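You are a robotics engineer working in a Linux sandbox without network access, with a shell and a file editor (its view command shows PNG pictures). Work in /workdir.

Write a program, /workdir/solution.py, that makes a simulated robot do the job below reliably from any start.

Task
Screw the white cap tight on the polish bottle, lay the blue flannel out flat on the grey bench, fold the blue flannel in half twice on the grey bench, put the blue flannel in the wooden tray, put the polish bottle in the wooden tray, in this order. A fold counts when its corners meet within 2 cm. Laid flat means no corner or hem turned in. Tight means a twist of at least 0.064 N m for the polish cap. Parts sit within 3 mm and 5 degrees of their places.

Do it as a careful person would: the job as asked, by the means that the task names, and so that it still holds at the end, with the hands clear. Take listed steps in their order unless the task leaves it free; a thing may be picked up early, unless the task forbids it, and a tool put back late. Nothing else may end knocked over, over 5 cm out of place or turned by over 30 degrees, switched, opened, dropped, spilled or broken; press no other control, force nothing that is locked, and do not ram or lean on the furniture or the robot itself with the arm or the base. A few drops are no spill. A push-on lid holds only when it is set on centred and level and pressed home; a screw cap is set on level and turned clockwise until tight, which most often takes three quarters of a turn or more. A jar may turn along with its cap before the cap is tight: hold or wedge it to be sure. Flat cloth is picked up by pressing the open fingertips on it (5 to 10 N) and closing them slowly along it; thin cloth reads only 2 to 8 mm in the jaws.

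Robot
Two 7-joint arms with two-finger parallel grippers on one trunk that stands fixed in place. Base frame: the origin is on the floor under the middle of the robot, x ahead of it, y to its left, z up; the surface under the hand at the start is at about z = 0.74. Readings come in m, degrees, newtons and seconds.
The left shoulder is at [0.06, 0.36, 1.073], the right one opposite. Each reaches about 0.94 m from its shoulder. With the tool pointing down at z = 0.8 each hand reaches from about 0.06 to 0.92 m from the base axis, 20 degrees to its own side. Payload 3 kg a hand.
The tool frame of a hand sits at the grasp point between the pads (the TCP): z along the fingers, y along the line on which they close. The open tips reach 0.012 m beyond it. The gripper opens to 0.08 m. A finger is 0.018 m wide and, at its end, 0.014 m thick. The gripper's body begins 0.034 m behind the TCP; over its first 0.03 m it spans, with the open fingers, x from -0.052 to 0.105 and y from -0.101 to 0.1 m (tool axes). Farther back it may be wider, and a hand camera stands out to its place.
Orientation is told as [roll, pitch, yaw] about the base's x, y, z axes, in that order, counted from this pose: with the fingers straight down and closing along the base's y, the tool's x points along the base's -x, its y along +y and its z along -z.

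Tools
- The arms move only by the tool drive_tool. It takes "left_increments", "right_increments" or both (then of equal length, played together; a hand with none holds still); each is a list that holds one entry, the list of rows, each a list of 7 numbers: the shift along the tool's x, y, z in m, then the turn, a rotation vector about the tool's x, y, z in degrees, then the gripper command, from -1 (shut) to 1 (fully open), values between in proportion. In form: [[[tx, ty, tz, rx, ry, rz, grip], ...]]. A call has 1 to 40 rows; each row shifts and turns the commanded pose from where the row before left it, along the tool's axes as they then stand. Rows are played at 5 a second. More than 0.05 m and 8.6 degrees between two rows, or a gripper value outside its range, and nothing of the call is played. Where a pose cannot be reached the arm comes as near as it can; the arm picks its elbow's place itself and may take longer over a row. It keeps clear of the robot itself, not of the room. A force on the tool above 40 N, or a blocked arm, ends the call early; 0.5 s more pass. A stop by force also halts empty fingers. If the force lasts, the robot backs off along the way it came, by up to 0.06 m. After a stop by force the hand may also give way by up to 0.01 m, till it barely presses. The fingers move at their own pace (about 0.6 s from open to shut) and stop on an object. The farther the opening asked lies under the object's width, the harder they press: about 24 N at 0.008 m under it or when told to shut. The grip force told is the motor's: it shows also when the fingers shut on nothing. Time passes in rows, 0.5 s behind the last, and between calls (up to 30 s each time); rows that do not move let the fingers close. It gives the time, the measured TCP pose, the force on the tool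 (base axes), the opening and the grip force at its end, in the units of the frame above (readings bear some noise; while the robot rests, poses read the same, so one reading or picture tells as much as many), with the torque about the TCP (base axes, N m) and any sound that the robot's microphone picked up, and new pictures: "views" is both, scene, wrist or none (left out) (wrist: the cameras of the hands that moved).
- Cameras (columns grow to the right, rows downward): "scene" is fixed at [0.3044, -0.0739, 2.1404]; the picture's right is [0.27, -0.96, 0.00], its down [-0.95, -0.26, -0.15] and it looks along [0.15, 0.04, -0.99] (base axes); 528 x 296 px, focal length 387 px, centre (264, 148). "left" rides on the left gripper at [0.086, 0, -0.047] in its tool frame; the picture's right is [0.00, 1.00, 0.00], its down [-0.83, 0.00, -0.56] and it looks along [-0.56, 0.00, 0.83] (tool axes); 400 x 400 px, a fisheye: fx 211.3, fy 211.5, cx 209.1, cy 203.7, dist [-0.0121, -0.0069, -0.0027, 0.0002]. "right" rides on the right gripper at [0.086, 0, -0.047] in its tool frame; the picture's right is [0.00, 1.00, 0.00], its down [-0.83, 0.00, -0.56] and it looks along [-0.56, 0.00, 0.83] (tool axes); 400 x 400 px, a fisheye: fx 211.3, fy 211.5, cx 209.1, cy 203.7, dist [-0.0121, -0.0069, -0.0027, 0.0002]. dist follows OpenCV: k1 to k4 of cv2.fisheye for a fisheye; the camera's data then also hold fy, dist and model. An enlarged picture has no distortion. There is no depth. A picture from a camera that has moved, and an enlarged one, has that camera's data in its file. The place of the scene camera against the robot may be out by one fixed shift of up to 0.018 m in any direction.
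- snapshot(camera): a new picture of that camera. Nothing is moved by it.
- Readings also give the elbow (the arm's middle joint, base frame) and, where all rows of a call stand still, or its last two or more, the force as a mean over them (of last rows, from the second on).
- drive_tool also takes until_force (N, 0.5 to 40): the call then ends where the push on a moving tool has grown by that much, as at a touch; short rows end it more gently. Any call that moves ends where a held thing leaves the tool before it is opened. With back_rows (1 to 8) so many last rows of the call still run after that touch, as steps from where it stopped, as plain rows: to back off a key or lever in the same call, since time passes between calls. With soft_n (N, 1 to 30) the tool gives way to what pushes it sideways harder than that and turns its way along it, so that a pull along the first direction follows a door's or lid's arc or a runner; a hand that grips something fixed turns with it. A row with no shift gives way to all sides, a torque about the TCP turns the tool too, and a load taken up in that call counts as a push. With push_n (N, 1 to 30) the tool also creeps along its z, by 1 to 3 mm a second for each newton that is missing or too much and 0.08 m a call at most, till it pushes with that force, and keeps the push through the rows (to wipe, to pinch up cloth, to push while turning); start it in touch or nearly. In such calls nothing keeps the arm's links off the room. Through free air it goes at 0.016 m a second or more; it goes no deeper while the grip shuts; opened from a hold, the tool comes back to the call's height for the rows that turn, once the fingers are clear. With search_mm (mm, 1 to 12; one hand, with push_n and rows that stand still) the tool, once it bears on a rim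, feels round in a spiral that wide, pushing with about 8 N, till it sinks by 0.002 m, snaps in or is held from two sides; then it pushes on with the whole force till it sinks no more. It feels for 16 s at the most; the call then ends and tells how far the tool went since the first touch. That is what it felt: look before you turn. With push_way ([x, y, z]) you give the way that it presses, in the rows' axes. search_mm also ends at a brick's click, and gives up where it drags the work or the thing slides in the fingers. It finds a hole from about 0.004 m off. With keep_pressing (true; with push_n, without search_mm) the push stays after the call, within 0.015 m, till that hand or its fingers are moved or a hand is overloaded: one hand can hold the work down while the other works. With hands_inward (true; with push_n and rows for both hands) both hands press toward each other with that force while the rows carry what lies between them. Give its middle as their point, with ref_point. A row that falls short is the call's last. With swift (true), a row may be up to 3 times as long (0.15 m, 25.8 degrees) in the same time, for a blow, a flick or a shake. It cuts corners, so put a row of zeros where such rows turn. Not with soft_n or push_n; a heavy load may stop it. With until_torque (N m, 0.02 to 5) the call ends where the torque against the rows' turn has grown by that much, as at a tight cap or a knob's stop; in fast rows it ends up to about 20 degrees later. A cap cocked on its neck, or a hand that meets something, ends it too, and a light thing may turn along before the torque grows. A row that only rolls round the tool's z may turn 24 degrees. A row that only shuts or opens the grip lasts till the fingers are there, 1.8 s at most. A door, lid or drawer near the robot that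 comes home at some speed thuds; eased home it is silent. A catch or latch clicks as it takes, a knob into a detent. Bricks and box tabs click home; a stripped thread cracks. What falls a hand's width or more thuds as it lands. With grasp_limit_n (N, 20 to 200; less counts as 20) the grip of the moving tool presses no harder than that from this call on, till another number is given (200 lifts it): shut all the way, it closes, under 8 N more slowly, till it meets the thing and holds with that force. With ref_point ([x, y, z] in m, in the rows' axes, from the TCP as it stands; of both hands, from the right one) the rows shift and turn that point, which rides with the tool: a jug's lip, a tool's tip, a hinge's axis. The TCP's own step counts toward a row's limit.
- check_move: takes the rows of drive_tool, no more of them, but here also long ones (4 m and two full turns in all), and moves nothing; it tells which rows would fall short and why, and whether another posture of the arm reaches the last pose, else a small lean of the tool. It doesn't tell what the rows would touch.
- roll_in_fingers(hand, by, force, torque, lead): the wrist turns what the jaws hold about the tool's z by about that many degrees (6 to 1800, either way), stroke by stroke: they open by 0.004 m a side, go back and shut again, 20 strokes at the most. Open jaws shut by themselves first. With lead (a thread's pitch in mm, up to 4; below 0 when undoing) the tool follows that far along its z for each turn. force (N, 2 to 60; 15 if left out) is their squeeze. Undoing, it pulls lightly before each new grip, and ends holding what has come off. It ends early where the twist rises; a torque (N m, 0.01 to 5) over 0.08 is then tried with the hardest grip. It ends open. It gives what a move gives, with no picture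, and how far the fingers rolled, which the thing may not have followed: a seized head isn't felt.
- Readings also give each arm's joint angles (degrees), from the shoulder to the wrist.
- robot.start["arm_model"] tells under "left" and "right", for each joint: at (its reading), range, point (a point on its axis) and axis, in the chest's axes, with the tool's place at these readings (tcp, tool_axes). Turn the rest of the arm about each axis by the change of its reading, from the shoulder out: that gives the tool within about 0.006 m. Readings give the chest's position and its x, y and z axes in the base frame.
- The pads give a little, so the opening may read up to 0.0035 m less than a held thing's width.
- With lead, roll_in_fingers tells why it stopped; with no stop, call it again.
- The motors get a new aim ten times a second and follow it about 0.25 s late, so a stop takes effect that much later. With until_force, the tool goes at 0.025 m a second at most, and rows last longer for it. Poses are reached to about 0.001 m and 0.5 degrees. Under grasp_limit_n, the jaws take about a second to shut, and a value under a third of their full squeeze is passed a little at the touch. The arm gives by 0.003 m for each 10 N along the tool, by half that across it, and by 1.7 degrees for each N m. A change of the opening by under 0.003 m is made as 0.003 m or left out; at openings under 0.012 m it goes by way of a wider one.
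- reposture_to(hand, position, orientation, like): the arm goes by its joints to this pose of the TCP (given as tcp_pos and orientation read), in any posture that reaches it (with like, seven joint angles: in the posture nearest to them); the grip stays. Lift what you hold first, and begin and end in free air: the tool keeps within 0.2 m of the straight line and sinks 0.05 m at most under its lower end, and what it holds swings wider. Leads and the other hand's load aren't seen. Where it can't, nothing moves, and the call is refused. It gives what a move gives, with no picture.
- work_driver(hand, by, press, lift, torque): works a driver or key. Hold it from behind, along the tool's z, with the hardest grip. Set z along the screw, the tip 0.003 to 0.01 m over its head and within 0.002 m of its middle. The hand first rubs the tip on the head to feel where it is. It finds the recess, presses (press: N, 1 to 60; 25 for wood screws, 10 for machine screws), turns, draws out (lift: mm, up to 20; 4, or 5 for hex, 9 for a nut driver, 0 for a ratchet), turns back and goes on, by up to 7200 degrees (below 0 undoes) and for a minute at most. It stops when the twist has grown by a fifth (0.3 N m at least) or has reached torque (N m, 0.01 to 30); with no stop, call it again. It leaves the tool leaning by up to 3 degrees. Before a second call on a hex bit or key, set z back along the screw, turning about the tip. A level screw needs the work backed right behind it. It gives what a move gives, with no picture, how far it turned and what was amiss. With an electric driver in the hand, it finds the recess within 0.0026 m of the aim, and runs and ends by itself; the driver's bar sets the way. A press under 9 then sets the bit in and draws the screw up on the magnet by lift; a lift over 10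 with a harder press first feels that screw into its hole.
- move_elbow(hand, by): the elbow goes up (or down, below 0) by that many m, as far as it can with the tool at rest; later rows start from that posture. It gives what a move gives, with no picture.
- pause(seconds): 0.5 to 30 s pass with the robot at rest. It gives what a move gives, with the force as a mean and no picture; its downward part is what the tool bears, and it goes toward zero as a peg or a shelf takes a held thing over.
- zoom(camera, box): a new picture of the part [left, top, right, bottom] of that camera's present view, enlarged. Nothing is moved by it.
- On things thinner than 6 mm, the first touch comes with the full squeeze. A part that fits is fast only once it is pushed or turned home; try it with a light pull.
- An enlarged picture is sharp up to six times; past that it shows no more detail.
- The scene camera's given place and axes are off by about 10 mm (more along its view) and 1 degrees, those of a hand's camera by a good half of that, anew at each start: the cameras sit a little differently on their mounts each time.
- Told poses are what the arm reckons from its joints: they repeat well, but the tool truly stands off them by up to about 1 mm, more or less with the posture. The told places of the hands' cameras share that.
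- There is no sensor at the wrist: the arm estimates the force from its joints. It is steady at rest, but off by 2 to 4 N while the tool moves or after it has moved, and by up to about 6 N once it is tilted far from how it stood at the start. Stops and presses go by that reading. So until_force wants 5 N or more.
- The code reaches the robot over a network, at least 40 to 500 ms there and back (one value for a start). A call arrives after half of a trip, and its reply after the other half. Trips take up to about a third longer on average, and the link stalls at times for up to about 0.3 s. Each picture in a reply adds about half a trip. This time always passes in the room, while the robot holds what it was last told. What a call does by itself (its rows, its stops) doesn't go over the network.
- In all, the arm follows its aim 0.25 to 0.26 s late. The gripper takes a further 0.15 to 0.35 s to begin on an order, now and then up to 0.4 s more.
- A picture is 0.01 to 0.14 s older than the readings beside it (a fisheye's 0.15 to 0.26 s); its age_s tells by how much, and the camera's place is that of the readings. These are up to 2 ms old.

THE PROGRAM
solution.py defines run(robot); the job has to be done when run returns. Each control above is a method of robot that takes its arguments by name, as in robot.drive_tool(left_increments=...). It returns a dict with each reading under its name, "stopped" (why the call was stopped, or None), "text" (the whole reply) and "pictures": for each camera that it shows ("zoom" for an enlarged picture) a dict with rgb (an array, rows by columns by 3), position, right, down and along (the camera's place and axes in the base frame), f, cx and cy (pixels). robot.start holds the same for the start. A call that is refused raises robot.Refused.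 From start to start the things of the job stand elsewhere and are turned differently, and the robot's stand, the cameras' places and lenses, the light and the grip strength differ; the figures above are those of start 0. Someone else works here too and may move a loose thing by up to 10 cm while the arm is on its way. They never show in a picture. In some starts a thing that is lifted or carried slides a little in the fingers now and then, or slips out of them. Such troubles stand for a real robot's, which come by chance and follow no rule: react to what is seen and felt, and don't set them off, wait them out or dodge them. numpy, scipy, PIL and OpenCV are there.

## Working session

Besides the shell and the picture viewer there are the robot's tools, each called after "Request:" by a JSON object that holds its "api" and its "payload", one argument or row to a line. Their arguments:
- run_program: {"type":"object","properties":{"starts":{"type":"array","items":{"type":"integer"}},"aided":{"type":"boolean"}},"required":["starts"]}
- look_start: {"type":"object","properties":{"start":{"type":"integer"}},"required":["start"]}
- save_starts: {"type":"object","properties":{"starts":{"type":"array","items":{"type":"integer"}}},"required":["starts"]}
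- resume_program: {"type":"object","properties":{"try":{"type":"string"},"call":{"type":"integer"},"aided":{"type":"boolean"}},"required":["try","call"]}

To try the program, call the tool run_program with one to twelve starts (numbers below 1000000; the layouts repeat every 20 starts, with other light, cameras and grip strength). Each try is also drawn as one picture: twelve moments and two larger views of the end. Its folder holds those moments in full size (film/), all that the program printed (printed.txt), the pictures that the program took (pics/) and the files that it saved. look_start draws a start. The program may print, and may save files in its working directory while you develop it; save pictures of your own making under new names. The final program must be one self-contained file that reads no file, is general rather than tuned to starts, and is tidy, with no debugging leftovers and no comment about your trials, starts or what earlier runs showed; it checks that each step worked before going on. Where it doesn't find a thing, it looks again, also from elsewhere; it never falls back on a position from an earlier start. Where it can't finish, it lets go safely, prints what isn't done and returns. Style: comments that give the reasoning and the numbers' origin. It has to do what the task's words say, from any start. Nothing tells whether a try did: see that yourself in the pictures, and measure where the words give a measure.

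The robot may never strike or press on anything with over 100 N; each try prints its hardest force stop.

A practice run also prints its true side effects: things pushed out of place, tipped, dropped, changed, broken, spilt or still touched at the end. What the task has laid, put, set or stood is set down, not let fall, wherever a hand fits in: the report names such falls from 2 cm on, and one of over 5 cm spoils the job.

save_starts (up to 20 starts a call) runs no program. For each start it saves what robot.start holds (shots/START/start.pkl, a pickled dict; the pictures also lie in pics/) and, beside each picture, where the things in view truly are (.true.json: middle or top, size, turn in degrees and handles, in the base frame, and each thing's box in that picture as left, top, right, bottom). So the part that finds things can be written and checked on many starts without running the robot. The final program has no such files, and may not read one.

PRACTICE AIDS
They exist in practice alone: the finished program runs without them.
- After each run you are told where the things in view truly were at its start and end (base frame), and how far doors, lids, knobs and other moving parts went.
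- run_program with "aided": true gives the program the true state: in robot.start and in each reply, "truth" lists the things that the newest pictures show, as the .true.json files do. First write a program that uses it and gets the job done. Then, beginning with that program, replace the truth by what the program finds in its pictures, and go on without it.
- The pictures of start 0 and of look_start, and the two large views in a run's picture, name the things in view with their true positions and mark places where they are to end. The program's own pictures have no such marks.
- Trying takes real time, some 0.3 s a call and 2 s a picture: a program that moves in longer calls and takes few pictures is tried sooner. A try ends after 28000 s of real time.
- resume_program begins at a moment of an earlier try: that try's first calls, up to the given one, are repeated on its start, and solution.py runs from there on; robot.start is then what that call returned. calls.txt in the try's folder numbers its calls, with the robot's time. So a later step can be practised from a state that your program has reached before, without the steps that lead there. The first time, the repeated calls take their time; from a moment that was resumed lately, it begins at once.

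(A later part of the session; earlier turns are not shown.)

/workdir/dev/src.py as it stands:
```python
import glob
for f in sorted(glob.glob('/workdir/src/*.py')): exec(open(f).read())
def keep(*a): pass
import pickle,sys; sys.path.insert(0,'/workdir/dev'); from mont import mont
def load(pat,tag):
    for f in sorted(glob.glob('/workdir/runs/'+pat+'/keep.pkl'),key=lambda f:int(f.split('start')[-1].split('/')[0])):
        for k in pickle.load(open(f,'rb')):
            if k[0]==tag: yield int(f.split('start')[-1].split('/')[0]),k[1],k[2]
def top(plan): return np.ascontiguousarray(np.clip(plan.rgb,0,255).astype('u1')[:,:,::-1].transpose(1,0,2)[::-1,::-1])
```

```bash
cd /workdir; cut -c1-250 runs/095_start1051/log.txt | tail -52; cut -c1-250 runs/095_start1052/log.txt | grep -n -A75 "^S fold_again" | head -120
```

```text
322 press:796 t760+1.5(2) r[0.742, -0.093, 0.77][-2, 0, 10] w59.6 F[0, -2, 1] q[32, 58, -14, 76, 14, 48, 5]  
323 press:797 t762+2.9(7) r[0.743, -0.093, 0.755][-2, 0, 11] w59.6 F[1, -1, 2] q[32, 59, -14, 75, 14, 47, 5] stopped in row 11 (right hand): the force on the tool changed by as much as was asked; the commanded pose now  
324 sweep:1333 t767+4.7(27) r[0.749, -0.12, 0.754][-5, 0, 10] w14.6 F[-2, 3, 15] q[32, 60, -16, 76, 12, 47, 5]  
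325 scoop:1340 t768+1.0(7) r[0.748, -0.123, 0.765][0, 0, 10] w14.2 F[0, -2, 1] q[29, 57, -13, 78, 15, 47, 1]  
S scoop [[0.703, -0.283, 0.746], [0.703, -0.281, 0.748], [0.711, -0.284, 0.749], [0.708, -0.28, 0.741]] 0.22 0.776 sides [0.003, 0.009, 0.009, 0.008]
326 draw_in:1358 t776+7.6(43) r[0.702, 0.144, 0.776][4, -7, 11] w14.2 F[0, -1, 2] q[43, 73, -9, 47, 11, 53, 24]  
S down [[0.657, -0.015, 0.75], [0.658, -0.014, 0.752], [0.665, -0.017, 0.753], [0.663, -0.012, 0.746]] 0.22 0.791 sides [0.002, 0.008, 0.009, 0.008]
327 draw_in:1362 t783+7.5(35) r[0.703, 0.144, 0.88][3, -5, 11] w20.2 F[0, -1, -1] q[42, 65, -10, 46, 10, 64, 24]  
328 park:231 t789+5.3(7) r[0.38, -0.681, 0.999][0, 0, 11] w20.2 F[1, -3, 1] q[11, -18, -55, 141, -19, 51, -42]  
329 unwind:215 t791+2.6(4) r[0.38, -0.681, 1.0][1, 0, 11] w20.2 F[0, -3, 2] q[-49, -10, 4, 142, 2, 49, -58]  
330 survey:714 t796+4.7(6) l[0.767, 0.113, 1.115][0, 0, 0] w30.4 F[2, 1, 1] q[2, 47, 37, 48, -26, 91, 28]  
331 survey:714 t798+1.8(3) l[0.739, 0.096, 1.116][0, 0, 0] w30.4 F[1, 1, 1] q[-2, 40, 39, 61, -24, 86, 31]  
S tray [[0.657, -0.015, 0.75], [0.658, -0.014, 0.752], [0.666, -0.017, 0.754], [0.663, -0.013, 0.746]] 0.26 0.765 sides [0.002, 0.009, 0.009, 0.007]
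# outside -0.010283850614618853 [0.158, 0.202, 0.001] [0.004, 0.006, 0.003, 0.003]
333 survey:714 t800+2.3(3) l[0.766, 0.113, 1.115][0, 0, 0] w30.4 F[2, 1, 0] q[2, 47, 36, 47, -26, 92, 28]  
334 survey:714 t803+3.0(4) l[0.581, 0.127, 0.929][0, 0, -24] w30.4 F[2, 1, 1] q[-23, 22, 49, 121, -23, 46, 15]  
335 carry:1690 t805+1.8(2) l[0.502, 0.161, 0.878][0, -1, -14] w70.4 F[2, 1, 1] q[-26, 13, 48, 141, -20, 31, 25]  
336 carry:1691 t808+3.0(3) l[0.502, 0.162, 0.819][0, -1, -14] w70.4 F[1, 1, 1] q[-19, 23, 38, 139, -34, 26, 35]  
337 carry:1692 t810+1.9(3) l[0.502, 0.162, 0.819][0, -1, -14] w40.3 F[1, 1, 1] q[-19, 23, 38, 139, -34, 26, 35]  
338 carry:1695 t811+1.5(3) l[0.523, 0.162, 0.861][0, -1, -14] w23.0 F[0, 1, 0] q[-23, 19, 44, 136, -26, 31, 28] stopped in row 5 (left hand): the held thing left the tool; the commanded pose is now the measured one 
# trouble stopped in row 5 (left hand): the held thing left the tool; the commanded pose is now the measured one
T trouble cap [0.517, 0.163, 0.842] 3 bot [0.515, 0.163, 0.794] 3 rel 190.0
339 let_go:1655 t812+1.2(2) l[0.524, 0.161, 0.859][0, -1, -14] w23.0 F[1, 1, 1] q[-23, 19, 44, 136, -26, 31, 28] stopped in row 1 (left hand): the force on the tool changed by as much as was asked; the commanded pose now li 
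340 release:1489 t814+1.2(2) l[0.523, 0.162, 0.86][0, -1, -14] w23.0 F[2, 0, 0] q[-23, 19, 44, 136, -26, 31, 28]  
341 release:1490 t815+1.3(2) l[0.523, 0.162, 0.86][0, -1, -14] w43.0 F[2, 0, 0] q[-23, 19, 44, 136, -26, 31, 28]  
342 let_go:1658 t816+1.1(1) l[0.523, 0.162, 0.9][0, -1, -14] w43.0 F[1, 1, 1] q[-27, 13, 50, 137, -17, 35, 22]  
343 survey:714 t818+2.4(4) l[0.528, 0.16, 1.041][0, 0, 0] w43.0 F[1, 0, 0] q[-30, -8, 52, 129, 7, 56, 18]  
344 survey:714 t821+2.4(3) l[0.591, 0.13, 0.929][0, 0, -23] w43.0 F[1, 1, 2] q[-24, 24, 49, 119, -25, 48, 17]  
345 carry:1690 t823+1.8(2) l[0.513, 0.163, 0.878][0, -1, -14] w70.0 F[2, 1, 2] q[-27, 15, 49, 139, -22, 32, 25]  
346 carry:1691 t826+3.1(3) l[0.512, 0.163, 0.819][0, -1, -14] w70.0 F[2, 1, 2] q[-20, 25, 39, 137, -36, 27, 35]  
347 carry:1692 t828+1.8(2) l[0.512, 0.163, 0.819][0, -1, -14] w40.0 F[2, 1, 2] q[-20, 25, 39, 137, -36, 27, 35]  
348 carry:1695 t829+1.8(3) l[0.562, 0.164, 0.861][0, -1, -14] w15.5 F[0, 0, 1] q[-22, 24, 42, 129, -30, 35, 28] stopped in row 6 (left hand): the held thing left the tool; the commanded pose is now the measured one 
# trouble stopped in row 6 (left hand): the held thing left the tool; the commanded pose is now the measured one
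T trouble cap [0.605, 0.174, 0.794] 70 bot [0.56, 0.169, 0.777] 70 rel 187.0
349 let_go:1655 t833+3.3(4) l[0.561, 0.164, 0.806][0, -1, -14] w0.0 F[1, 0, 3] q[-16, 31, 34, 128, -37, 30, 34] stopped in row 2 (left hand): the force on the tool changed by as much as was asked; the commanded pose now li 
350 release:1489 t834+1.1(1) l[0.561, 0.164, 0.807][0, -1, -14] w0.0 F[1, 0, 2] q[-16, 31, 34, 128, -37, 30, 33]  
351 release:1490 t835+1.3(1) l[0.561, 0.164, 0.807][0, -1, -14] w20.0 F[1, 0, 2] q[-16, 31, 34, 128, -37, 30, 33]  
352 let_go:1658 t836+1.4(1) l[0.562, 0.165, 0.899][0, -1, -14] w20.0 F[2, 0, 0] q[-25, 18, 46, 130, -22, 38, 23]  
353 survey:714 t839+2.3(4) l[0.539, 0.163, 1.041][0, 0, 0] w20.0 F[2, 1, 1] q[-29, -5, 51, 127, 5, 56, 19]  
354 survey:714 t841+2.4(3) l[0.555, 0.106, 1.04][0, 0, 0] w20.0 F[1, 2, 1] q[-26, 5, 54, 119, -5, 58, 31]  
355 survey:714 t844+2.9(4) l[0.554, 0.307, 1.04][0, 0, 0] w20.0 F[2, 0, 1] q[-38, -9, 43, 131, 8, 56, 0]  
356 park:231 t847+3.0(3) l[0.36, 0.619, 1.0][0, 0, 0] w20.0 F[2, 0, 1] q[-54, -21, 13, 152, 6, 49, -46]  
357 survey:714 t851+4.3(5) r[0.554, -0.093, 1.04][0, 0, 0] w20.2 F[0, -2, 0] q[-22, 6, 52, 118, -6, 58, 33]  
358 park:231 t856+4.9(5) r[0.383, -0.679, 1.002][0, 0, 0] w20.2 F[-1, -1, -1] q[-49, -11, 4, 142, 1, 49, -45]  
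359 survey:714 t861+4.7(5) l[0.794, 0.106, 1.042][0, 0, 0] w20.0 F[2, 2, 1] q[4, 55, 34, 44, -27, 86, 28]  
360 park:231 t865+4.5(4) l[0.36, 0.622, 0.998][0, 0, 0] w20.0 F[0, 0, 1] q[-55, -21, 14, 152, 7, 48, -46]  
361 survey:714 t871+5.3(6) r[0.794, -0.194, 1.038][0, 0, 0] w20.2 F[0, -2, 1] q[-4, 45, 28, 60, -20, 79, 21]  
362 survey:714 t874+3.2(4) r[0.553, -0.293, 1.039][0, 0, 0] w20.2 F[1, -2, 0] q[-23, -8, 30, 131, 5, 55, 4]  
FAILED the bottle is not to be seen
363 run:1759 t876+2.1(2) l[0.361, 0.622, 0.997][0, 0, 0] w79.9 F[1, 1, 1] q[-56, -21, 16, 152, 7, 49, -47]  
364 run:1759 t878+1.6(1) r[0.553, -0.293, 1.039][0, 0, 0] w79.9 F[1, -2, 0] q[-23, -8, 30, 131, 5, 55, 4]  
Not done: put the bottle in the tray
182:S fold_again [[0.435, -0.158, 0.742], [0.435, -0.147, 0.743], [0.436, -0.148, 0.748], [0.439, -0.163, 0.741]] 0.26 0.76 sides [0.011, 0.005, 0.017, 0.006]
183-# sheet [0.197, 0.16, 0.001] [0.003, 0.003, 0.001, 0.006] [[0.435, -0.146], [0.434, -0.307], [0.631, -0.301], [0.632, -0.141]]
184-151 park:231 t368+3.6(3) r[0.38, -0.68, 0.999][0, 0, 0] w34.0 F[0, 2, 0] q[-26, -11, -19, 142, -4, 49, -41]  
185-152 survey:714 t373+4.8(6) l[0.733, 0.035, 1.114][0, 0, 0] w30.4 F[-1, 0, 1] q[11, 45, 30, 49, -21, 90, 33]  
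186-153 park:231 t377+4.3(4) l[0.358, 0.62, 0.999][0, 0, 0] w30.4 F[-1, 1, 2] q[-39, -21, -2, 152, -1, 49, -41]  
187-154 slide:1196 t382+5.0(5) r[0.533, -0.224, 0.882][0, 0, 91] w79.9 F[0, 1, 1] q[9, 9, 7, 139, -2, 32, -74]  
188-155 press:796 t384+1.7(2) r[0.533, -0.224, 0.77][0, 0, 92] w79.9 F[2, 1, 1] q[10, 26, 5, 137, -7, 17, -71]  
189-156 press:797 t386+2.6(5) r[0.534, -0.224, 0.756][0, 0, 92] w79.9 F[-2, 0, 3] q[11, 29, 4, 136, -7, 16, -71] stopped in row 10 (right hand): the force on the tool changed by as much as was asked; the commanded pose now  
190-157 slide:1203 t395+8.7(38) r[0.689, -0.253, 0.756][0, 0, -175] w79.9 F[-3, -1, 4] q[-14, 47, 24, 103, -30, 36, -156]  
191-158 slide:1203 t396+1.3(4) r[0.718, -0.252, 0.756][0, 0, -175] w79.9 F[-3, -1, 4] q[-12, 51, 24, 96, -30, 40, -158]  
192-159 slide:1205 t398+2.1(4) r[0.717, -0.251, 0.879][0, 0, -175] w79.9 F[0, 1, 0] q[-17, 38, 30, 99, -24, 49, -161]  
193-160 survey:714 t401+2.7(3) r[0.692, -0.254, 1.115][0, 0, -175] w79.9 F[1, 1, 0] q[-23, 18, 38, 92, -12, 74, -168]  
194-S slid [[0.656, -0.354, 0.742], [0.645, -0.354, 0.744], [0.646, -0.354, 0.749], [0.66, -0.35, 0.741]] 0.26 0.761 sides [0.011, 0.005, 0.017, 0.006]
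195-162 scoop:1335 t408+7.3(6) r[0.712, -0.181, 0.82][-2, 0, 3] w60.1 F[0, 2, -1] q[9, 42, 7, 96, -10, 43, 19]  
196-163 press:796 t410+1.2(1) r[0.712, -0.181, 0.77][-2, 0, 2] w60.1 F[0, 0, 1] q[10, 47, 6, 94, -10, 39, 20]  
197-164 press:797 t412+2.8(5) r[0.714, -0.181, 0.755][-2, 0, 2] w60.1 F[-1, 0, 2] q[10, 49, 6, 93, -11, 38, 21] stopped in row 10 (right hand): the force on the tool changed by as much as was asked; the commanded pose now  
198-165 sweep:1333 t418+5.4(20) r[0.716, -0.208, 0.754][-5, 0, 2] w12.9 F[-1, 4, 16] q[10, 49, 4, 94, -12, 38, 20]  
199-166 scoop:1340 t419+0.9(4) r[0.713, -0.211, 0.765][-1, 0, 2] w12.9 F[0, 2, 0] q[7, 47, 7, 96, -9, 38, 16]  
200-S scoop [[0.656, -0.362, 0.742], [0.645, -0.362, 0.744], [0.646, -0.362, 0.749], [0.661, -0.357, 0.741]] 0.22 0.775 sides [0.011, 0.005, 0.018, 0.007]
201-167 draw_in:1358 t426+7.5(34) r[0.691, 0.062, 0.778][0, 0, 5] w12.9 F[0, 0, 1] q[28, 61, 9, 67, -10, 53, 33]  
202-S down [[0.631, -0.089, 0.748], [0.62, -0.089, 0.749], [0.62, -0.089, 0.753], [0.646, -0.108, 0.746]] 0.24 0.788 sides [0.011, 0.004, 0.033, 0.024]
203-168 draw_in:1362 t429+3.3(17) r[0.691, 0.062, 0.88][0, 0, 5] w19.8 F[1, 1, -1] q[27, 51, 10, 69, -9, 60, 33]  
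204-169 park:231 t435+5.5(8) r[0.381, -0.68, 1.002][0, 0, 5] w19.8 F[-1, 1, 0] q[-19, -12, -26, 142, -7, 49, -45]  
205-170 survey:714 t440+4.8(6) l[0.733, 0.036, 1.115][0, 0, 0] w30.4 F[-1, 2, 1] q[10, 45, 31, 50, -21, 90, 33]  
206-171 survey:714 t442+1.8(3) l[0.722, 0.013, 1.115][0, 0, 0] w30.4 F[0, 0, 1] q[12, 45, 31, 49, -21, 90, 35]  
207-S tray [[0.63, -0.043, 0.748], [0.619, -0.041, 0.749], [0.619, -0.041, 0.753], [0.643, -0.063, 0.746]] 0.23 0.795 sides [0.011, 0.004, 0.033, 0.024]
208-# outside 0.020463572299562804 [0.164, 0.185, 0.004] [0.008, 0.024, 0.006, 0.011]
209-S slid [[0.63, -0.043, 0.748], [0.619, -0.041, 0.749], [0.619, -0.041, 0.753], [0.643, -0.063, 0.746]] 0.23 0.795 sides [0.011, 0.004, 0.033, 0.024]
210-173 scoop:1335 t445+3.9(4) l[0.689, 0.1, 0.82][-2, 0, 12] w60.4 F[-1, 0, 0] q[0, 45, 25, 96, -22, 43, 47]  
211-174 press:796 t447+1.2(3) l[0.691, 0.097, 0.785][-2, 0, 12] w60.4 F[0, 1, 1] q[1, 49, 24, 94, -25, 41, 49]  
212-175 press:797 t449+2.0(8) l[0.691, 0.096, 0.778][-2, 0, 12] w60.4 F[0, 1, 1] q[2, 50, 24, 94, -25, 40, 49] stopped in row 6 (left hand): the force on the tool changed by as much as was asked; the commanded pose now li 
213-# trouble a finger has come down on the tray's rim
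214-176 let_go:867 t450+1.4(5) l[0.691, 0.117, 0.818][-2, 0, 12] w40.3 F[0, 0, 2] q[-2, 44, 25, 97, -23, 42, 47]  
215-177 survey:714 t453+2.9(4) l[0.734, 0.036, 1.115][0, 0, 0] w40.3 F[-1, 2, 1] q[10, 45, 30, 49, -21, 90, 33]  
216-178 survey:714 t455+1.8(3) l[0.731, 0.049, 1.115][0, 0, 0] w40.3 F[0, 1, 0] q[8, 43, 31, 54, -20, 88, 32]  
217-S tray [[0.63, -0.043, 0.748], [0.619, -0.041, 0.749], [0.619, -0.041, 0.753], [0.643, -0.063, 0.746]] 0.23 0.791 sides [0.011, 0.004, 0.033, 0.024]
218-# outside 0.016607028901060805 [0.163, 0.184, 0.006] [0.007, 0.024, 0.005, 0.011]
219-S slid [[0.63, -0.043, 0.748], [0.619, -0.041, 0.749], [0.619, -0.041, 0.753], [0.643, -0.063, 0.746]] 0.23 0.791 sides [0.011, 0.004, 0.033, 0.024]
220-180 scoop:1335 t459+4.0(4) l[0.692, 0.099, 0.82][-2, 0, 10] w60.4 F[0, -1, 2] q[0, 45, 25, 95, -23, 44, 46]  
221-181 press:796 t460+1.4(3) l[0.693, 0.098, 0.786][-2, 0, 10] w60.4 F[-2, 1, 2] q[1, 49, 24, 94, -25, 41, 47]  
222-182 press:797 t463+2.8(11) l[0.694, 0.097, 0.77][-2, 0, 10] w60.4 F[-1, 0, 1] q[2, 51, 23, 93, -25, 40, 47] stopped in row 11 (left hand): the force on the tool changed by as much as was asked; the commanded pose now l 
223-183 sweep:1333 t464+1.2(6) l[0.692, 0.096, 0.767][-2, 0, 11] w60.4 F[-1, 1, 1] q[2, 52, 23, 93, -26, 40, 47] stopped in row 3 (left hand): the force on the tool passed its limit at 40 N (the readings are from after the  
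224-184 sweep:1333 t474+9.7(66) l[0.7, 0.07, 0.76][-4, 0, 11] w8.9 F[-1, 6, 12] q[4, 55, 23, 88, -25, 39, 48]  
225-185 scoop:1340 t475+0.9(8) l[0.698, 0.068, 0.773][0, 0, 10] w8.3 F[0, 0, -3] q[6, 54, 22, 87, -25, 45, 49]  
226-S scoop [[0.656, -0.064, 0.757], [0.644, -0.064, 0.759], [0.645, -0.071, 0.761], [0.672, -0.081, 0.754]] 0.19 0.81 sides [0.012, 0.007, 0.03, 0.024]
227-186 draw_in:1358 t483+8.7(85) l[0.693, 0.064, 0.776][0, 0, 5] w8.3 F[0, 1, -2] q[7, 53, 22, 88, -25, 45, 44]  
228-187 draw_in:1358 t484+0.9(9) l[0.693, 0.064, 0.777][0, 0, 5] w8.3 F[0, 1, -2] q[7, 53, 22, 88, -25, 45, 44]  
229-S down [[0.641, -0.064, 0.759], [0.629, -0.064, 0.761], [0.63, -0.071, 0.763], [0.655, -0.083, 0.756]] 0.19 0.814 sides [0.012, 0.007, 0.029, 0.024]
230-188 draw_in:1362 t487+2.9(16) l[0.693, 0.064, 0.881][-1, 0, 4] w20.5 F[0, 1, -1] q[2, 42, 27, 91, -22, 52, 42]  
231-189 survey:714 t490+2.7(4) l[0.734, 0.036, 1.115][0, 0, 0] w20.5 F[0, 0, 1] q[12, 45, 27, 49, -19, 90, 32]  
232-190 survey:714 t492+1.9(3) l[0.722, 0.015, 1.114][0, 0, 0] w20.5 F[0, 0, 1] q[14, 44, 28, 50, -19, 89, 34]  
233-S tray [[0.641, -0.069, 0.747], [0.63, -0.071, 0.748], [0.632, -0.077, 0.752], [0.655, -0.085, 0.746]] 0.2 0.812 sides [0.011, 0.007, 0.025, 0.021]
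234-# outside 0.026968335071680283 [0.164, 0.154, 0.003] [0.007, 0.012, 0.004, 0.01]
235-S slid [[0.641, -0.069, 0.747], [0.63, -0.071, 0.748], [0.632, -0.077, 0.752], [0.655, -0.085, 0.746]] 0.2 0.812 sides [0.011, 0.007, 0.025, 0.021]
236-192 park:231 t497+5.3(5) l[0.361, 0.619, 1.001][0, 0, 0] w20.5 F[0, 1, 0] q[-37, -21, -4, 152, -2, 49, -39]  
237-193 scoop:1335 t504+6.9(8) r[0.698, 0.053, 0.82][-2, 0, 12] w60.1 F[0, 0, 0] q[27, 58, 9, 67, -12, 57, 27]  
238-194 press:796 t505+1.3(1) r[0.7, 0.049, 0.786][-2, 0, 13] w60.1 F[1, 1, 1] q[27, 61, 9, 65, -12, 55, 26]  
239-195 press:797 t509+3.8(16) r[0.701, 0.048, 0.76][-2, 0, 13] w60.1 F[1, 0, 2] q[27, 64, 9, 64, -12, 54, 26] stopped in row 15 (right hand): the force on the tool changed by as much as was asked; the commanded pose now  
240-196 sweep:1333 t514+4.9(37) r[0.707, 0.023, 0.76][-4, 0, 12] w9.2 F[-1, 8, 14] q[26, 63, 7, 67, -13, 52, 26]  
241-197 scoop:1340 t515+0.9(9) r[0.706, 0.018, 0.769][-1, 0, 12] w8.6 F[0, 1, -3] q[24, 60, 9, 70, -11, 51, 24]  
242-S scoop [[0.653, -0.1, 0.757], [0.642, -0.103, 0.759], [0.646, -0.107, 0.762], [0.668, -0.115, 0.755]] 0.18 0.812 sides [0.012, 0.006, 0.024, 0.021]
243-198 draw_in:1358 t524+8.7(83) r[0.696, 0.007, 0.785][0, 0, 5] w8.3 F[1, 1, -2] q[24, 55, 8, 77, -9, 48, 30]  
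244-199 draw_in:1358 t525+1.1(11) r[0.695, 0.01, 0.776][0, 0, 5] w8.3 F[0, 0, -2] q[24, 56, 8, 76, -9, 48, 30]  
245-S down [[0.627, -0.099, 0.762], [0.616, -0.1, 0.764], [0.619, -0.104, 0.768], [0.641, -0.116, 0.761]] 0.18 0.82 sides [0.011, 0.006, 0.026, 0.022]
246-200 draw_in:1362 t532+7.5(38) r[0.695, 0.011, 0.881][0, 0, 5] w20.5 F[1, 2, -1] q[24, 46, 8, 79, -8, 56, 30]  
247-201 survey:714 t535+2.7(5) r[0.735, -0.05, 1.116][0, 0, 0] w20.5 F[0, 1, 0] q[21, 41, 7, 52, -5, 88, 26]  
248-202 survey:714 t537+1.9(3) r[0.725, -0.038, 1.115][0, 0, 0] w20.5 F[1, 0, 0] q[22, 38, 8, 56, -5, 85, 28]  
249-S tray [[0.627, -0.105, 0.747], [0.616, -0.106, 0.748], [0.617, -0.109, 0.752], [0.641, -0.12, 0.746]] 0.2 0.806 sides [0.011, 0.005, 0.027, 0.021]
250-# outside 0.04019912923285349 [0.163, 0.159, 0.003] [0.001, 0.016, 0.003, 0.021]
251-FAILED the flannel does not lie in the tray
252-204 run:1759 t540+2.7(3) l[0.36, 0.62, 1.0][0, 0, 0] w79.9 F[-1, 1, 1] q[-37, -21, -4, 152, -2, 49, -39]  
253-205 run:1759 t541+1.9(2) r[0.725, -0.038, 1.115][0, 0, 0] w79.9 F[1, 0, 0] q[22, 38, 8, 56, -5, 85, 28]  
254-Not done: put the flannel in the tray; put the bottle in the tray
```

View /workdir/runs/095_start1052/film.png

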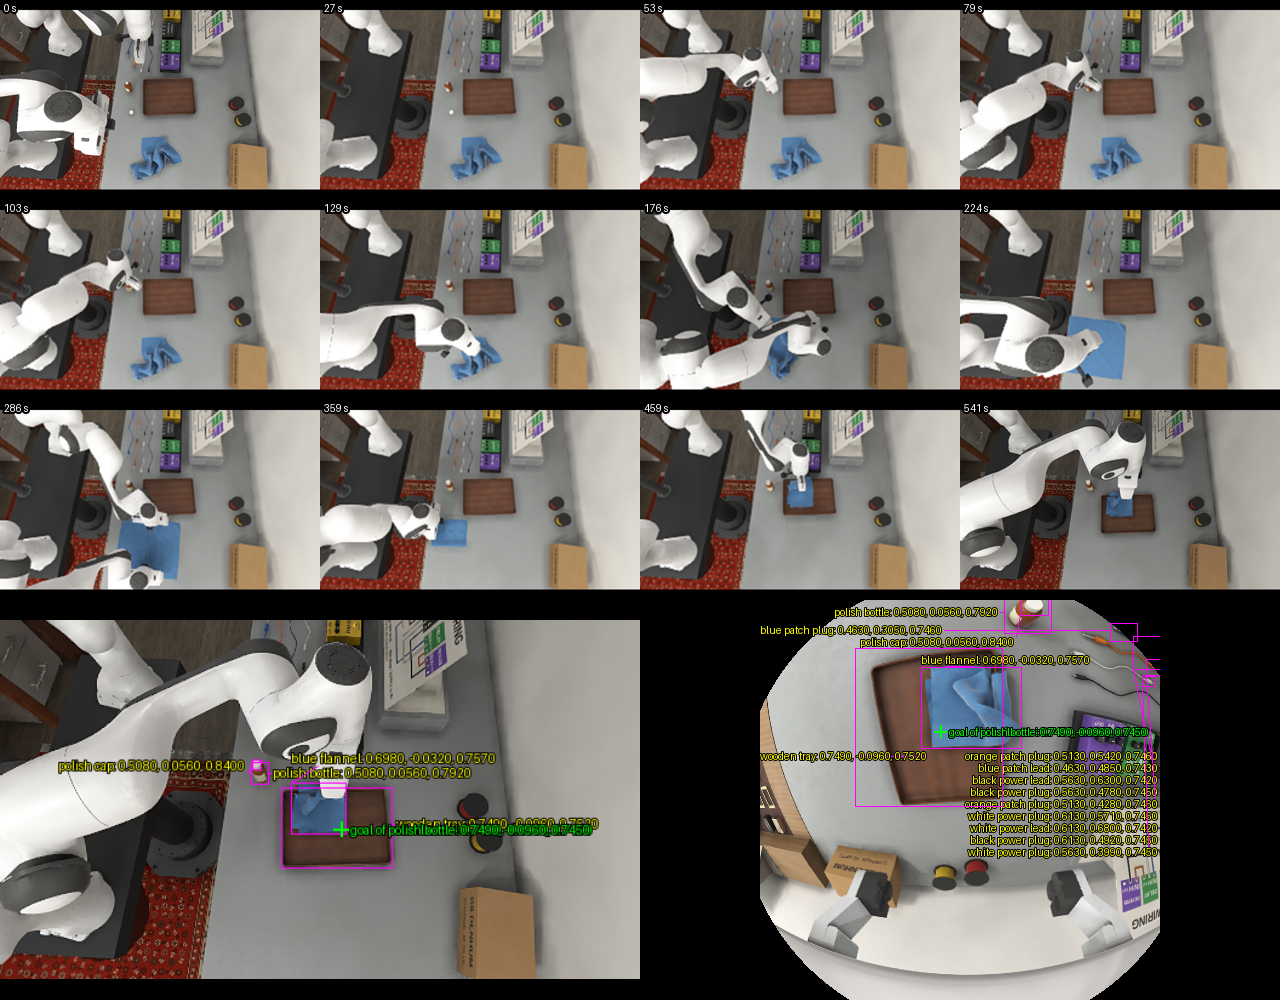

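```bash
cd /workdir; cat dev/sh.py; cat dev/ends.py; ls runs/095_start1052 | head -100 | tr '\n' ' '; python3 dev/sh.py 095_start1052 150 176 'right|left|zoom'
```

```text
# montage of a run's wrist pictures: python3 dev/sh.py RUN from to [hand]
import sys,glob,re,cv2,numpy as np
fs=[f for f in sorted(glob.glob('/workdir/runs/%s*/c*.jpg'%sys.argv[1])) if int(sys.argv[2])<=int(f.split('/')[-1][1:4])<=int(sys.argv[3]) and (len(sys.argv)<5 or re.search(sys.argv[4],f.split('/')[-1]))]
ims=[]
for f in fs:
    im=cv2.imread(f)
    if 'zoom' not in f: im=im[120:400,60:340]
    im=cv2.resize(im,(420,420),interpolation=cv2.INTER_CUBIC); cv2.putText(im,f.split('/')[-1][:-4],(4,16),0,0.55,(0,255,255),1); ims.append(im)
n=4
while len(ims)%n: ims.append(np.zeros_like(ims[0]))
cv2.imwrite('/workdir/dev/m.png',np.vstack([np.hstack(ims[i:i+n]) for i in range(0,len(ims),n)]))
exec(open('/workdir/dev/src.py').read())
ims=[];L=[]
for pat in sys.argv[1].split(','):
  ks=list(load(pat,'look'))
  by={}
  for k in ks: by.setdefault(k[0],[]).append(k)
  for s,ks in by.items():
   for i in eval(sys.argv[2]) if len(sys.argv)>2 else (0,-1):
    _,(rgb,origin,outline),T=ks[i]
    c=(outline.max(0)+outline.min(0))/2; o=c-0.135
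    im=cv2.warpAffine(np.ascontiguousarray(rgb[:,:,::-1]),np.c_[1.5*np.eye(2),(origin-o)*1500],(405,405),flags=cv2.INTER_CUBIC); im=np.clip((im.astype('f4')-20)*1.7,0,255).astype('u1')
    im=np.ascontiguousarray(im.transpose(1,0,2)[::-1,::-1]); px=lambda p:(int(405-(p[1]-o[1])*1500),int(405-(p[0]-o[0])*1500))
    if 'blue flannel' in T:
      for p in T['blue flannel']['own_corners']: cv2.circle(im,px(p),2,(0,0,255),-1)
    ims.append(im); L.append(pat[:3]+' %d'%s)
mont(ims,'/workdir/dev/m.png',4,1,L)
c001_left.jpg c001_right.jpg c002_left.jpg c002_right.jpg c003_left.jpg c003_right.jpg c004_left.jpg c004_right.jpg c005_left.jpg c005_right.jpg c006_left.jpg c006_right.jpg c008_left.jpg c010_right.jpg c013_right.jpg c019_right.jpg c049_right.jpg c053_right.jpg c054_zoom.jpg c057_right.jpg c068_right.jpg c069_zoom.jpg c072_right.jpg c082_left.jpg c100_right.jpg c101_zoom.jpg c107_right.jpg c108_zoom.jpg c114_right.jpg c115_zoom.jpg c116_right.jpg c117_zoom.jpg c118_right.jpg c119_zoom.jpg c125_left.jpg c125_right.jpg c127_left.jpg c127_right.jpg c130_right.jpg c131_zoom.jpg c132_zoom.jpg c133_right.jpg c137_right.jpg c138_right.jpg c139_right.jpg c143_right.jpg c149_right.jpg c150_zoom.jpg c152_left.jpg c160_right.jpg c161_zoom.jpg c162_right.jpg c170_left.jpg c171_left.jpg c172_zoom.jpg c173_left.jpg c177_left.jpg c178_left.jpg c179_zoom.jpg c180_left.jpg c189_left.jpg c190_left.jpg c191_zoom.jpg c193_right.jpg c201_right.jpg c202_right.jpg c203_zoom.jpg calls.txt film film.png keep.pkl log.txt pics printed.txt solution.py 
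```

View /workdir/dev/m.png

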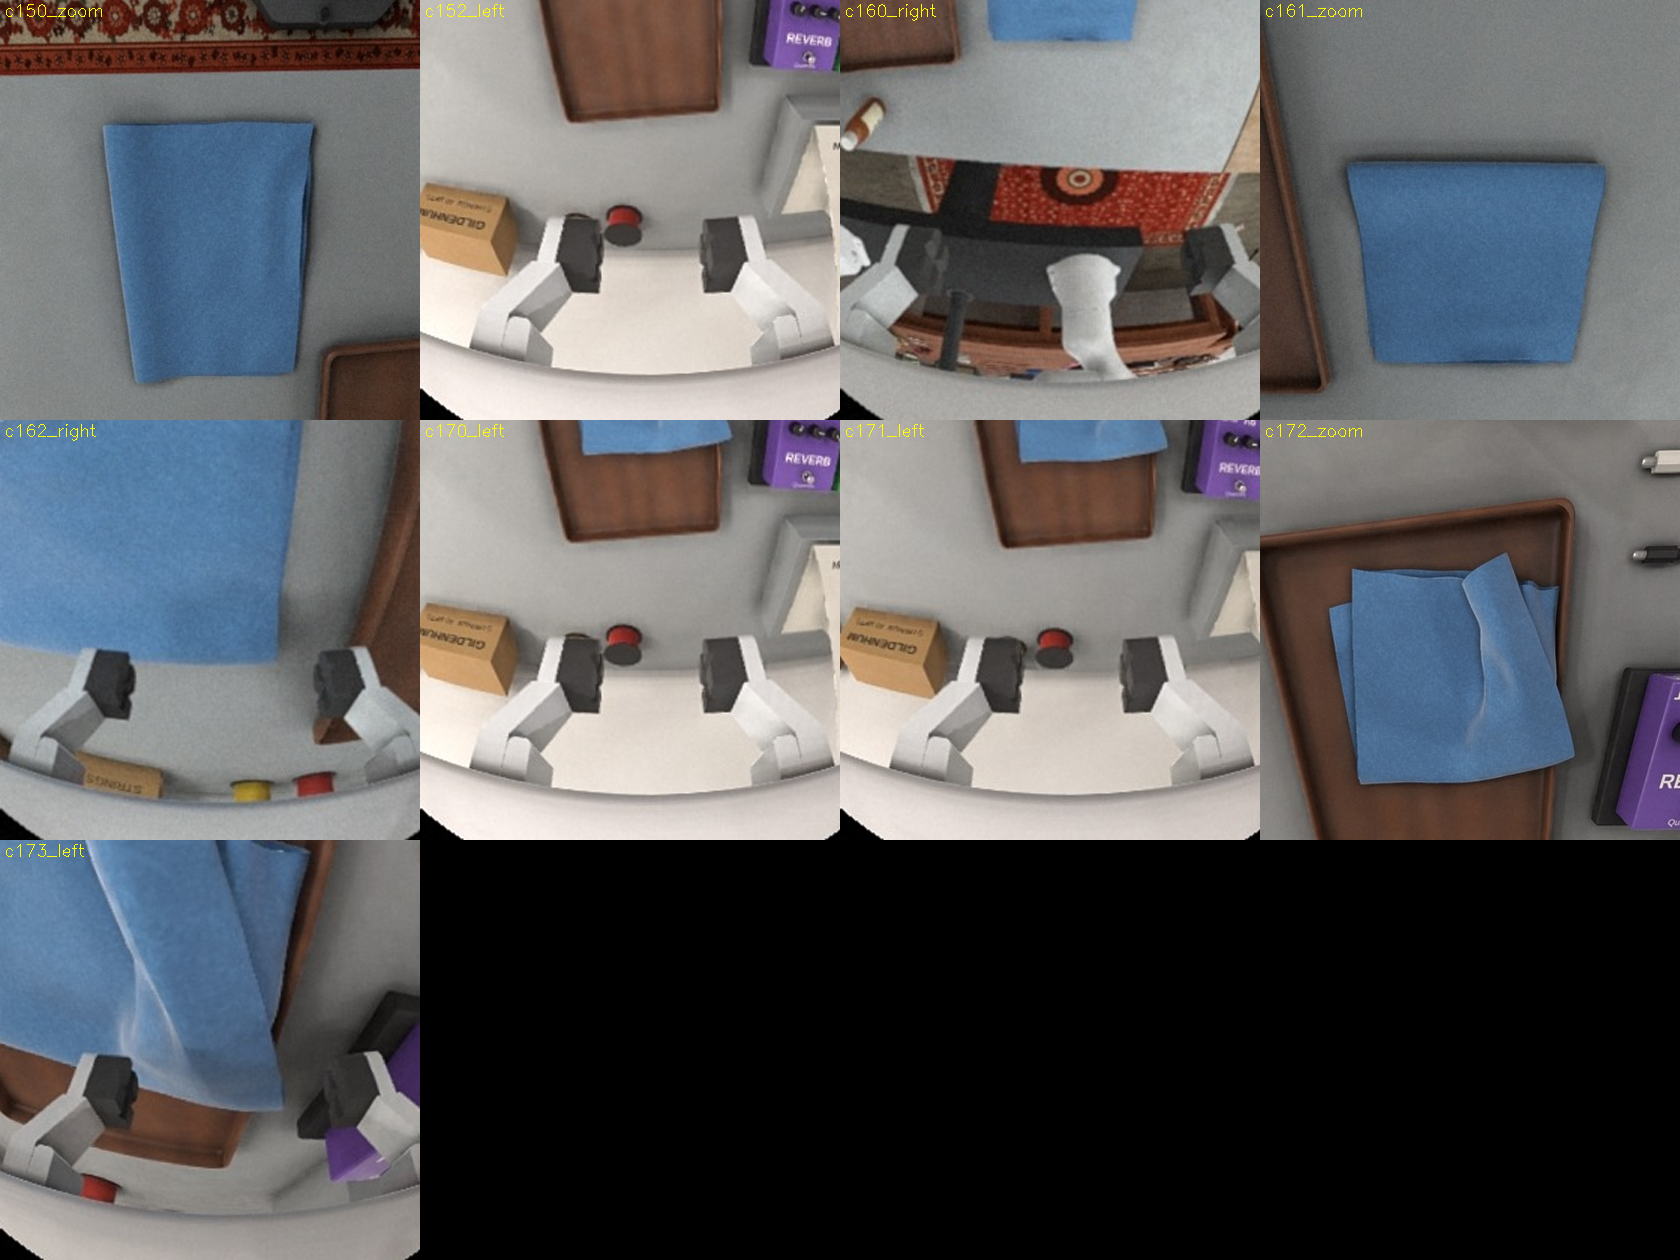

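```bash
cd /workdir; python3 dev/ends.py '095*' '(-1,)'; cp dev/m.png dev/m2.png; grep -h -A0 -E "^S (scoop|down|tray)|draw_in" runs/095_start10{40,41,43,48,50}/log.txt | cut -c1-170
```

```text
S scoop [[0.42, -0.34, 0.742], [0.421, -0.341, 0.744], [0.424, -0.341, 0.746], [0.426, -0.34, 0.741]] 0.22 0.775 sides [0.002, 0.004, 0.005, 0.006]
164 draw_in:1358 t394+7.4(40) r[0.589, 0.046, 0.777][0, 0, -12] w14.5 F[1, -2, -1] q[15, 49, 25, 97, -29, 41, 67]  
S down [[0.482, -0.081, 0.748], [0.484, -0.081, 0.75], [0.487, -0.084, 0.753], [0.489, -0.081, 0.746]] 0.23 0.784 sides [0.003, 0.005, 0.008, 0.007]
165 draw_in:1362 t397+2.8(9) r[0.59, 0.046, 0.88][0, 0, -12] w20.5 F[0, 0, -1] q[11, 38, 31, 99, -24, 49, 64]  
--
S tray [[0.482, -0.08, 0.748], [0.484, -0.081, 0.75], [0.488, -0.083, 0.753], [0.489, -0.08, 0.746]] 0.26 0.765 sides [0.003, 0.005, 0.008, 0.007]
--
S scoop [[0.49, -0.344, 0.743], [0.492, -0.344, 0.745], [0.496, -0.345, 0.75], [0.495, -0.344, 0.741]] 0.21 0.785 sides [0.003, 0.006, 0.009, 0.005]
188 draw_in:1358 t453+7.5(43) r[0.555, 0.07, 0.777][0, 0, 2] w7.7 F[0, -1, 0] q[24, 45, 18, 101, -20, 37, 51]  
S down [[0.487, -0.079, 0.748], [0.489, -0.079, 0.749], [0.495, -0.081, 0.754], [0.492, -0.079, 0.746]] 0.22 0.793 sides [0.002, 0.008, 0.009, 0.005]
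189 draw_in:1362 t456+3.1(15) r[0.556, 0.07, 0.879][0, 0, 2] w19.8 F[0, 0, -1] q[22, 34, 21, 102, -16, 47, 48]  
--
S tray [[0.487, -0.079, 0.748], [0.49, -0.079, 0.749], [0.495, -0.081, 0.755], [0.492, -0.079, 0.746]] 0.25 0.773 sides [0.003, 0.008, 0.01, 0.005]
--
S scoop [[0.594, -0.259, 0.742], [0.594, -0.266, 0.744], [0.597, -0.264, 0.75], [0.599, -0.251, 0.741]] 0.22 0.799 sides [0.007, 0.007, 0.016, 0.009]
160 draw_in:1358 t386+7.3(27) r[0.655, 0.149, 0.777][0, 0, 3] w4.7 F[0, 0, 1] q[39, 68, 2, 53, -2, 59, 39]  
S down [[0.588, 0.004, 0.747], [0.588, -0.001, 0.749], [0.591, -0.001, 0.757], [0.6, -0.008, 0.746]] 0.23 0.807 sides [0.005, 0.009, 0.016, 0.017]
161 draw_in:1362 t389+3.0(12) r[0.655, 0.148, 0.879][0, 0, 3] w20.7 F[-1, 1, 0] q[39, 58, 3, 57, -2, 65, 39]  
--
S tray [[0.588, 0.004, 0.747], [0.588, -0.001, 0.749], [0.592, -0.001, 0.757], [0.601, -0.008, 0.746]] 0.26 0.774 sides [0.005, 0.009, 0.016, 0.018]
--
S scoop [[0.483, -0.095, 0.743], [0.482, -0.099, 0.746], [0.488, -0.099, 0.75], [0.485, -0.093, 0.741]] 0.22 0.781 sides [0.005, 0.007, 0.011, 0.003]
175 draw_in:1358 t434+7.4(38) r[0.56, 0.312, 0.776][12, -9, 1] w5.3 F[0, -1, 0] q[49, 75, 9, 45, -10, 46, 55]  
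S down [[0.487, 0.176, 0.747], [0.487, 0.173, 0.751], [0.492, 0.174, 0.756], [0.491, 0.175, 0.746]] 0.21 0.798 sides [0.005, 0.007, 0.01, 0.004]
176 draw_in:1362 t437+2.9(12) r[0.561, 0.313, 0.88][9, -7, 1] w20.2 F[1, -2, -2] q[49, 66, 9, 45, -9, 57, 55]  
--
S tray [[0.487, 0.176, 0.747], [0.487, 0.172, 0.751], [0.492, 0.174, 0.756], [0.491, 0.175, 0.746]] 0.24 0.782 sides [0.006, 0.007, 0.01, 0.004]
--
S scoop [[0.393, -0.396, 0.742], [0.388, -0.399, 0.744], [0.39, -0.399, 0.75], [0.4, -0.39, 0.741]] 0.22 0.788 sides [0.006, 0.006, 0.016, 0.009]
156 draw_in:1358 t360+7.4(34) r[0.49, 0.013, 0.776][0, 0, -3] w6.6 F[0, 2, -1] q[-87, -52, 128, 116, 61, 45, 6]  
S down [[0.409, -0.125, 0.748], [0.403, -0.127, 0.75], [0.403, -0.126, 0.756], [0.42, -0.137, 0.746]] 0.22 0.793 sides [0.007, 0.006, 0.023, 0.016]
157 draw_in:1362 t363+2.9(12) r[0.489, 0.013, 0.88][0, 0, -3] w19.7 F[2, 1, -2] q[-78, -42, 116, 120, 50, 51, 12]  
--
S tray [[0.409, -0.126, 0.748], [0.403, -0.127, 0.75], [0.403, -0.126, 0.757], [0.42, -0.137, 0.746]] 0.26 0.766 sides [0.006, 0.007, 0.023, 0.016]
```

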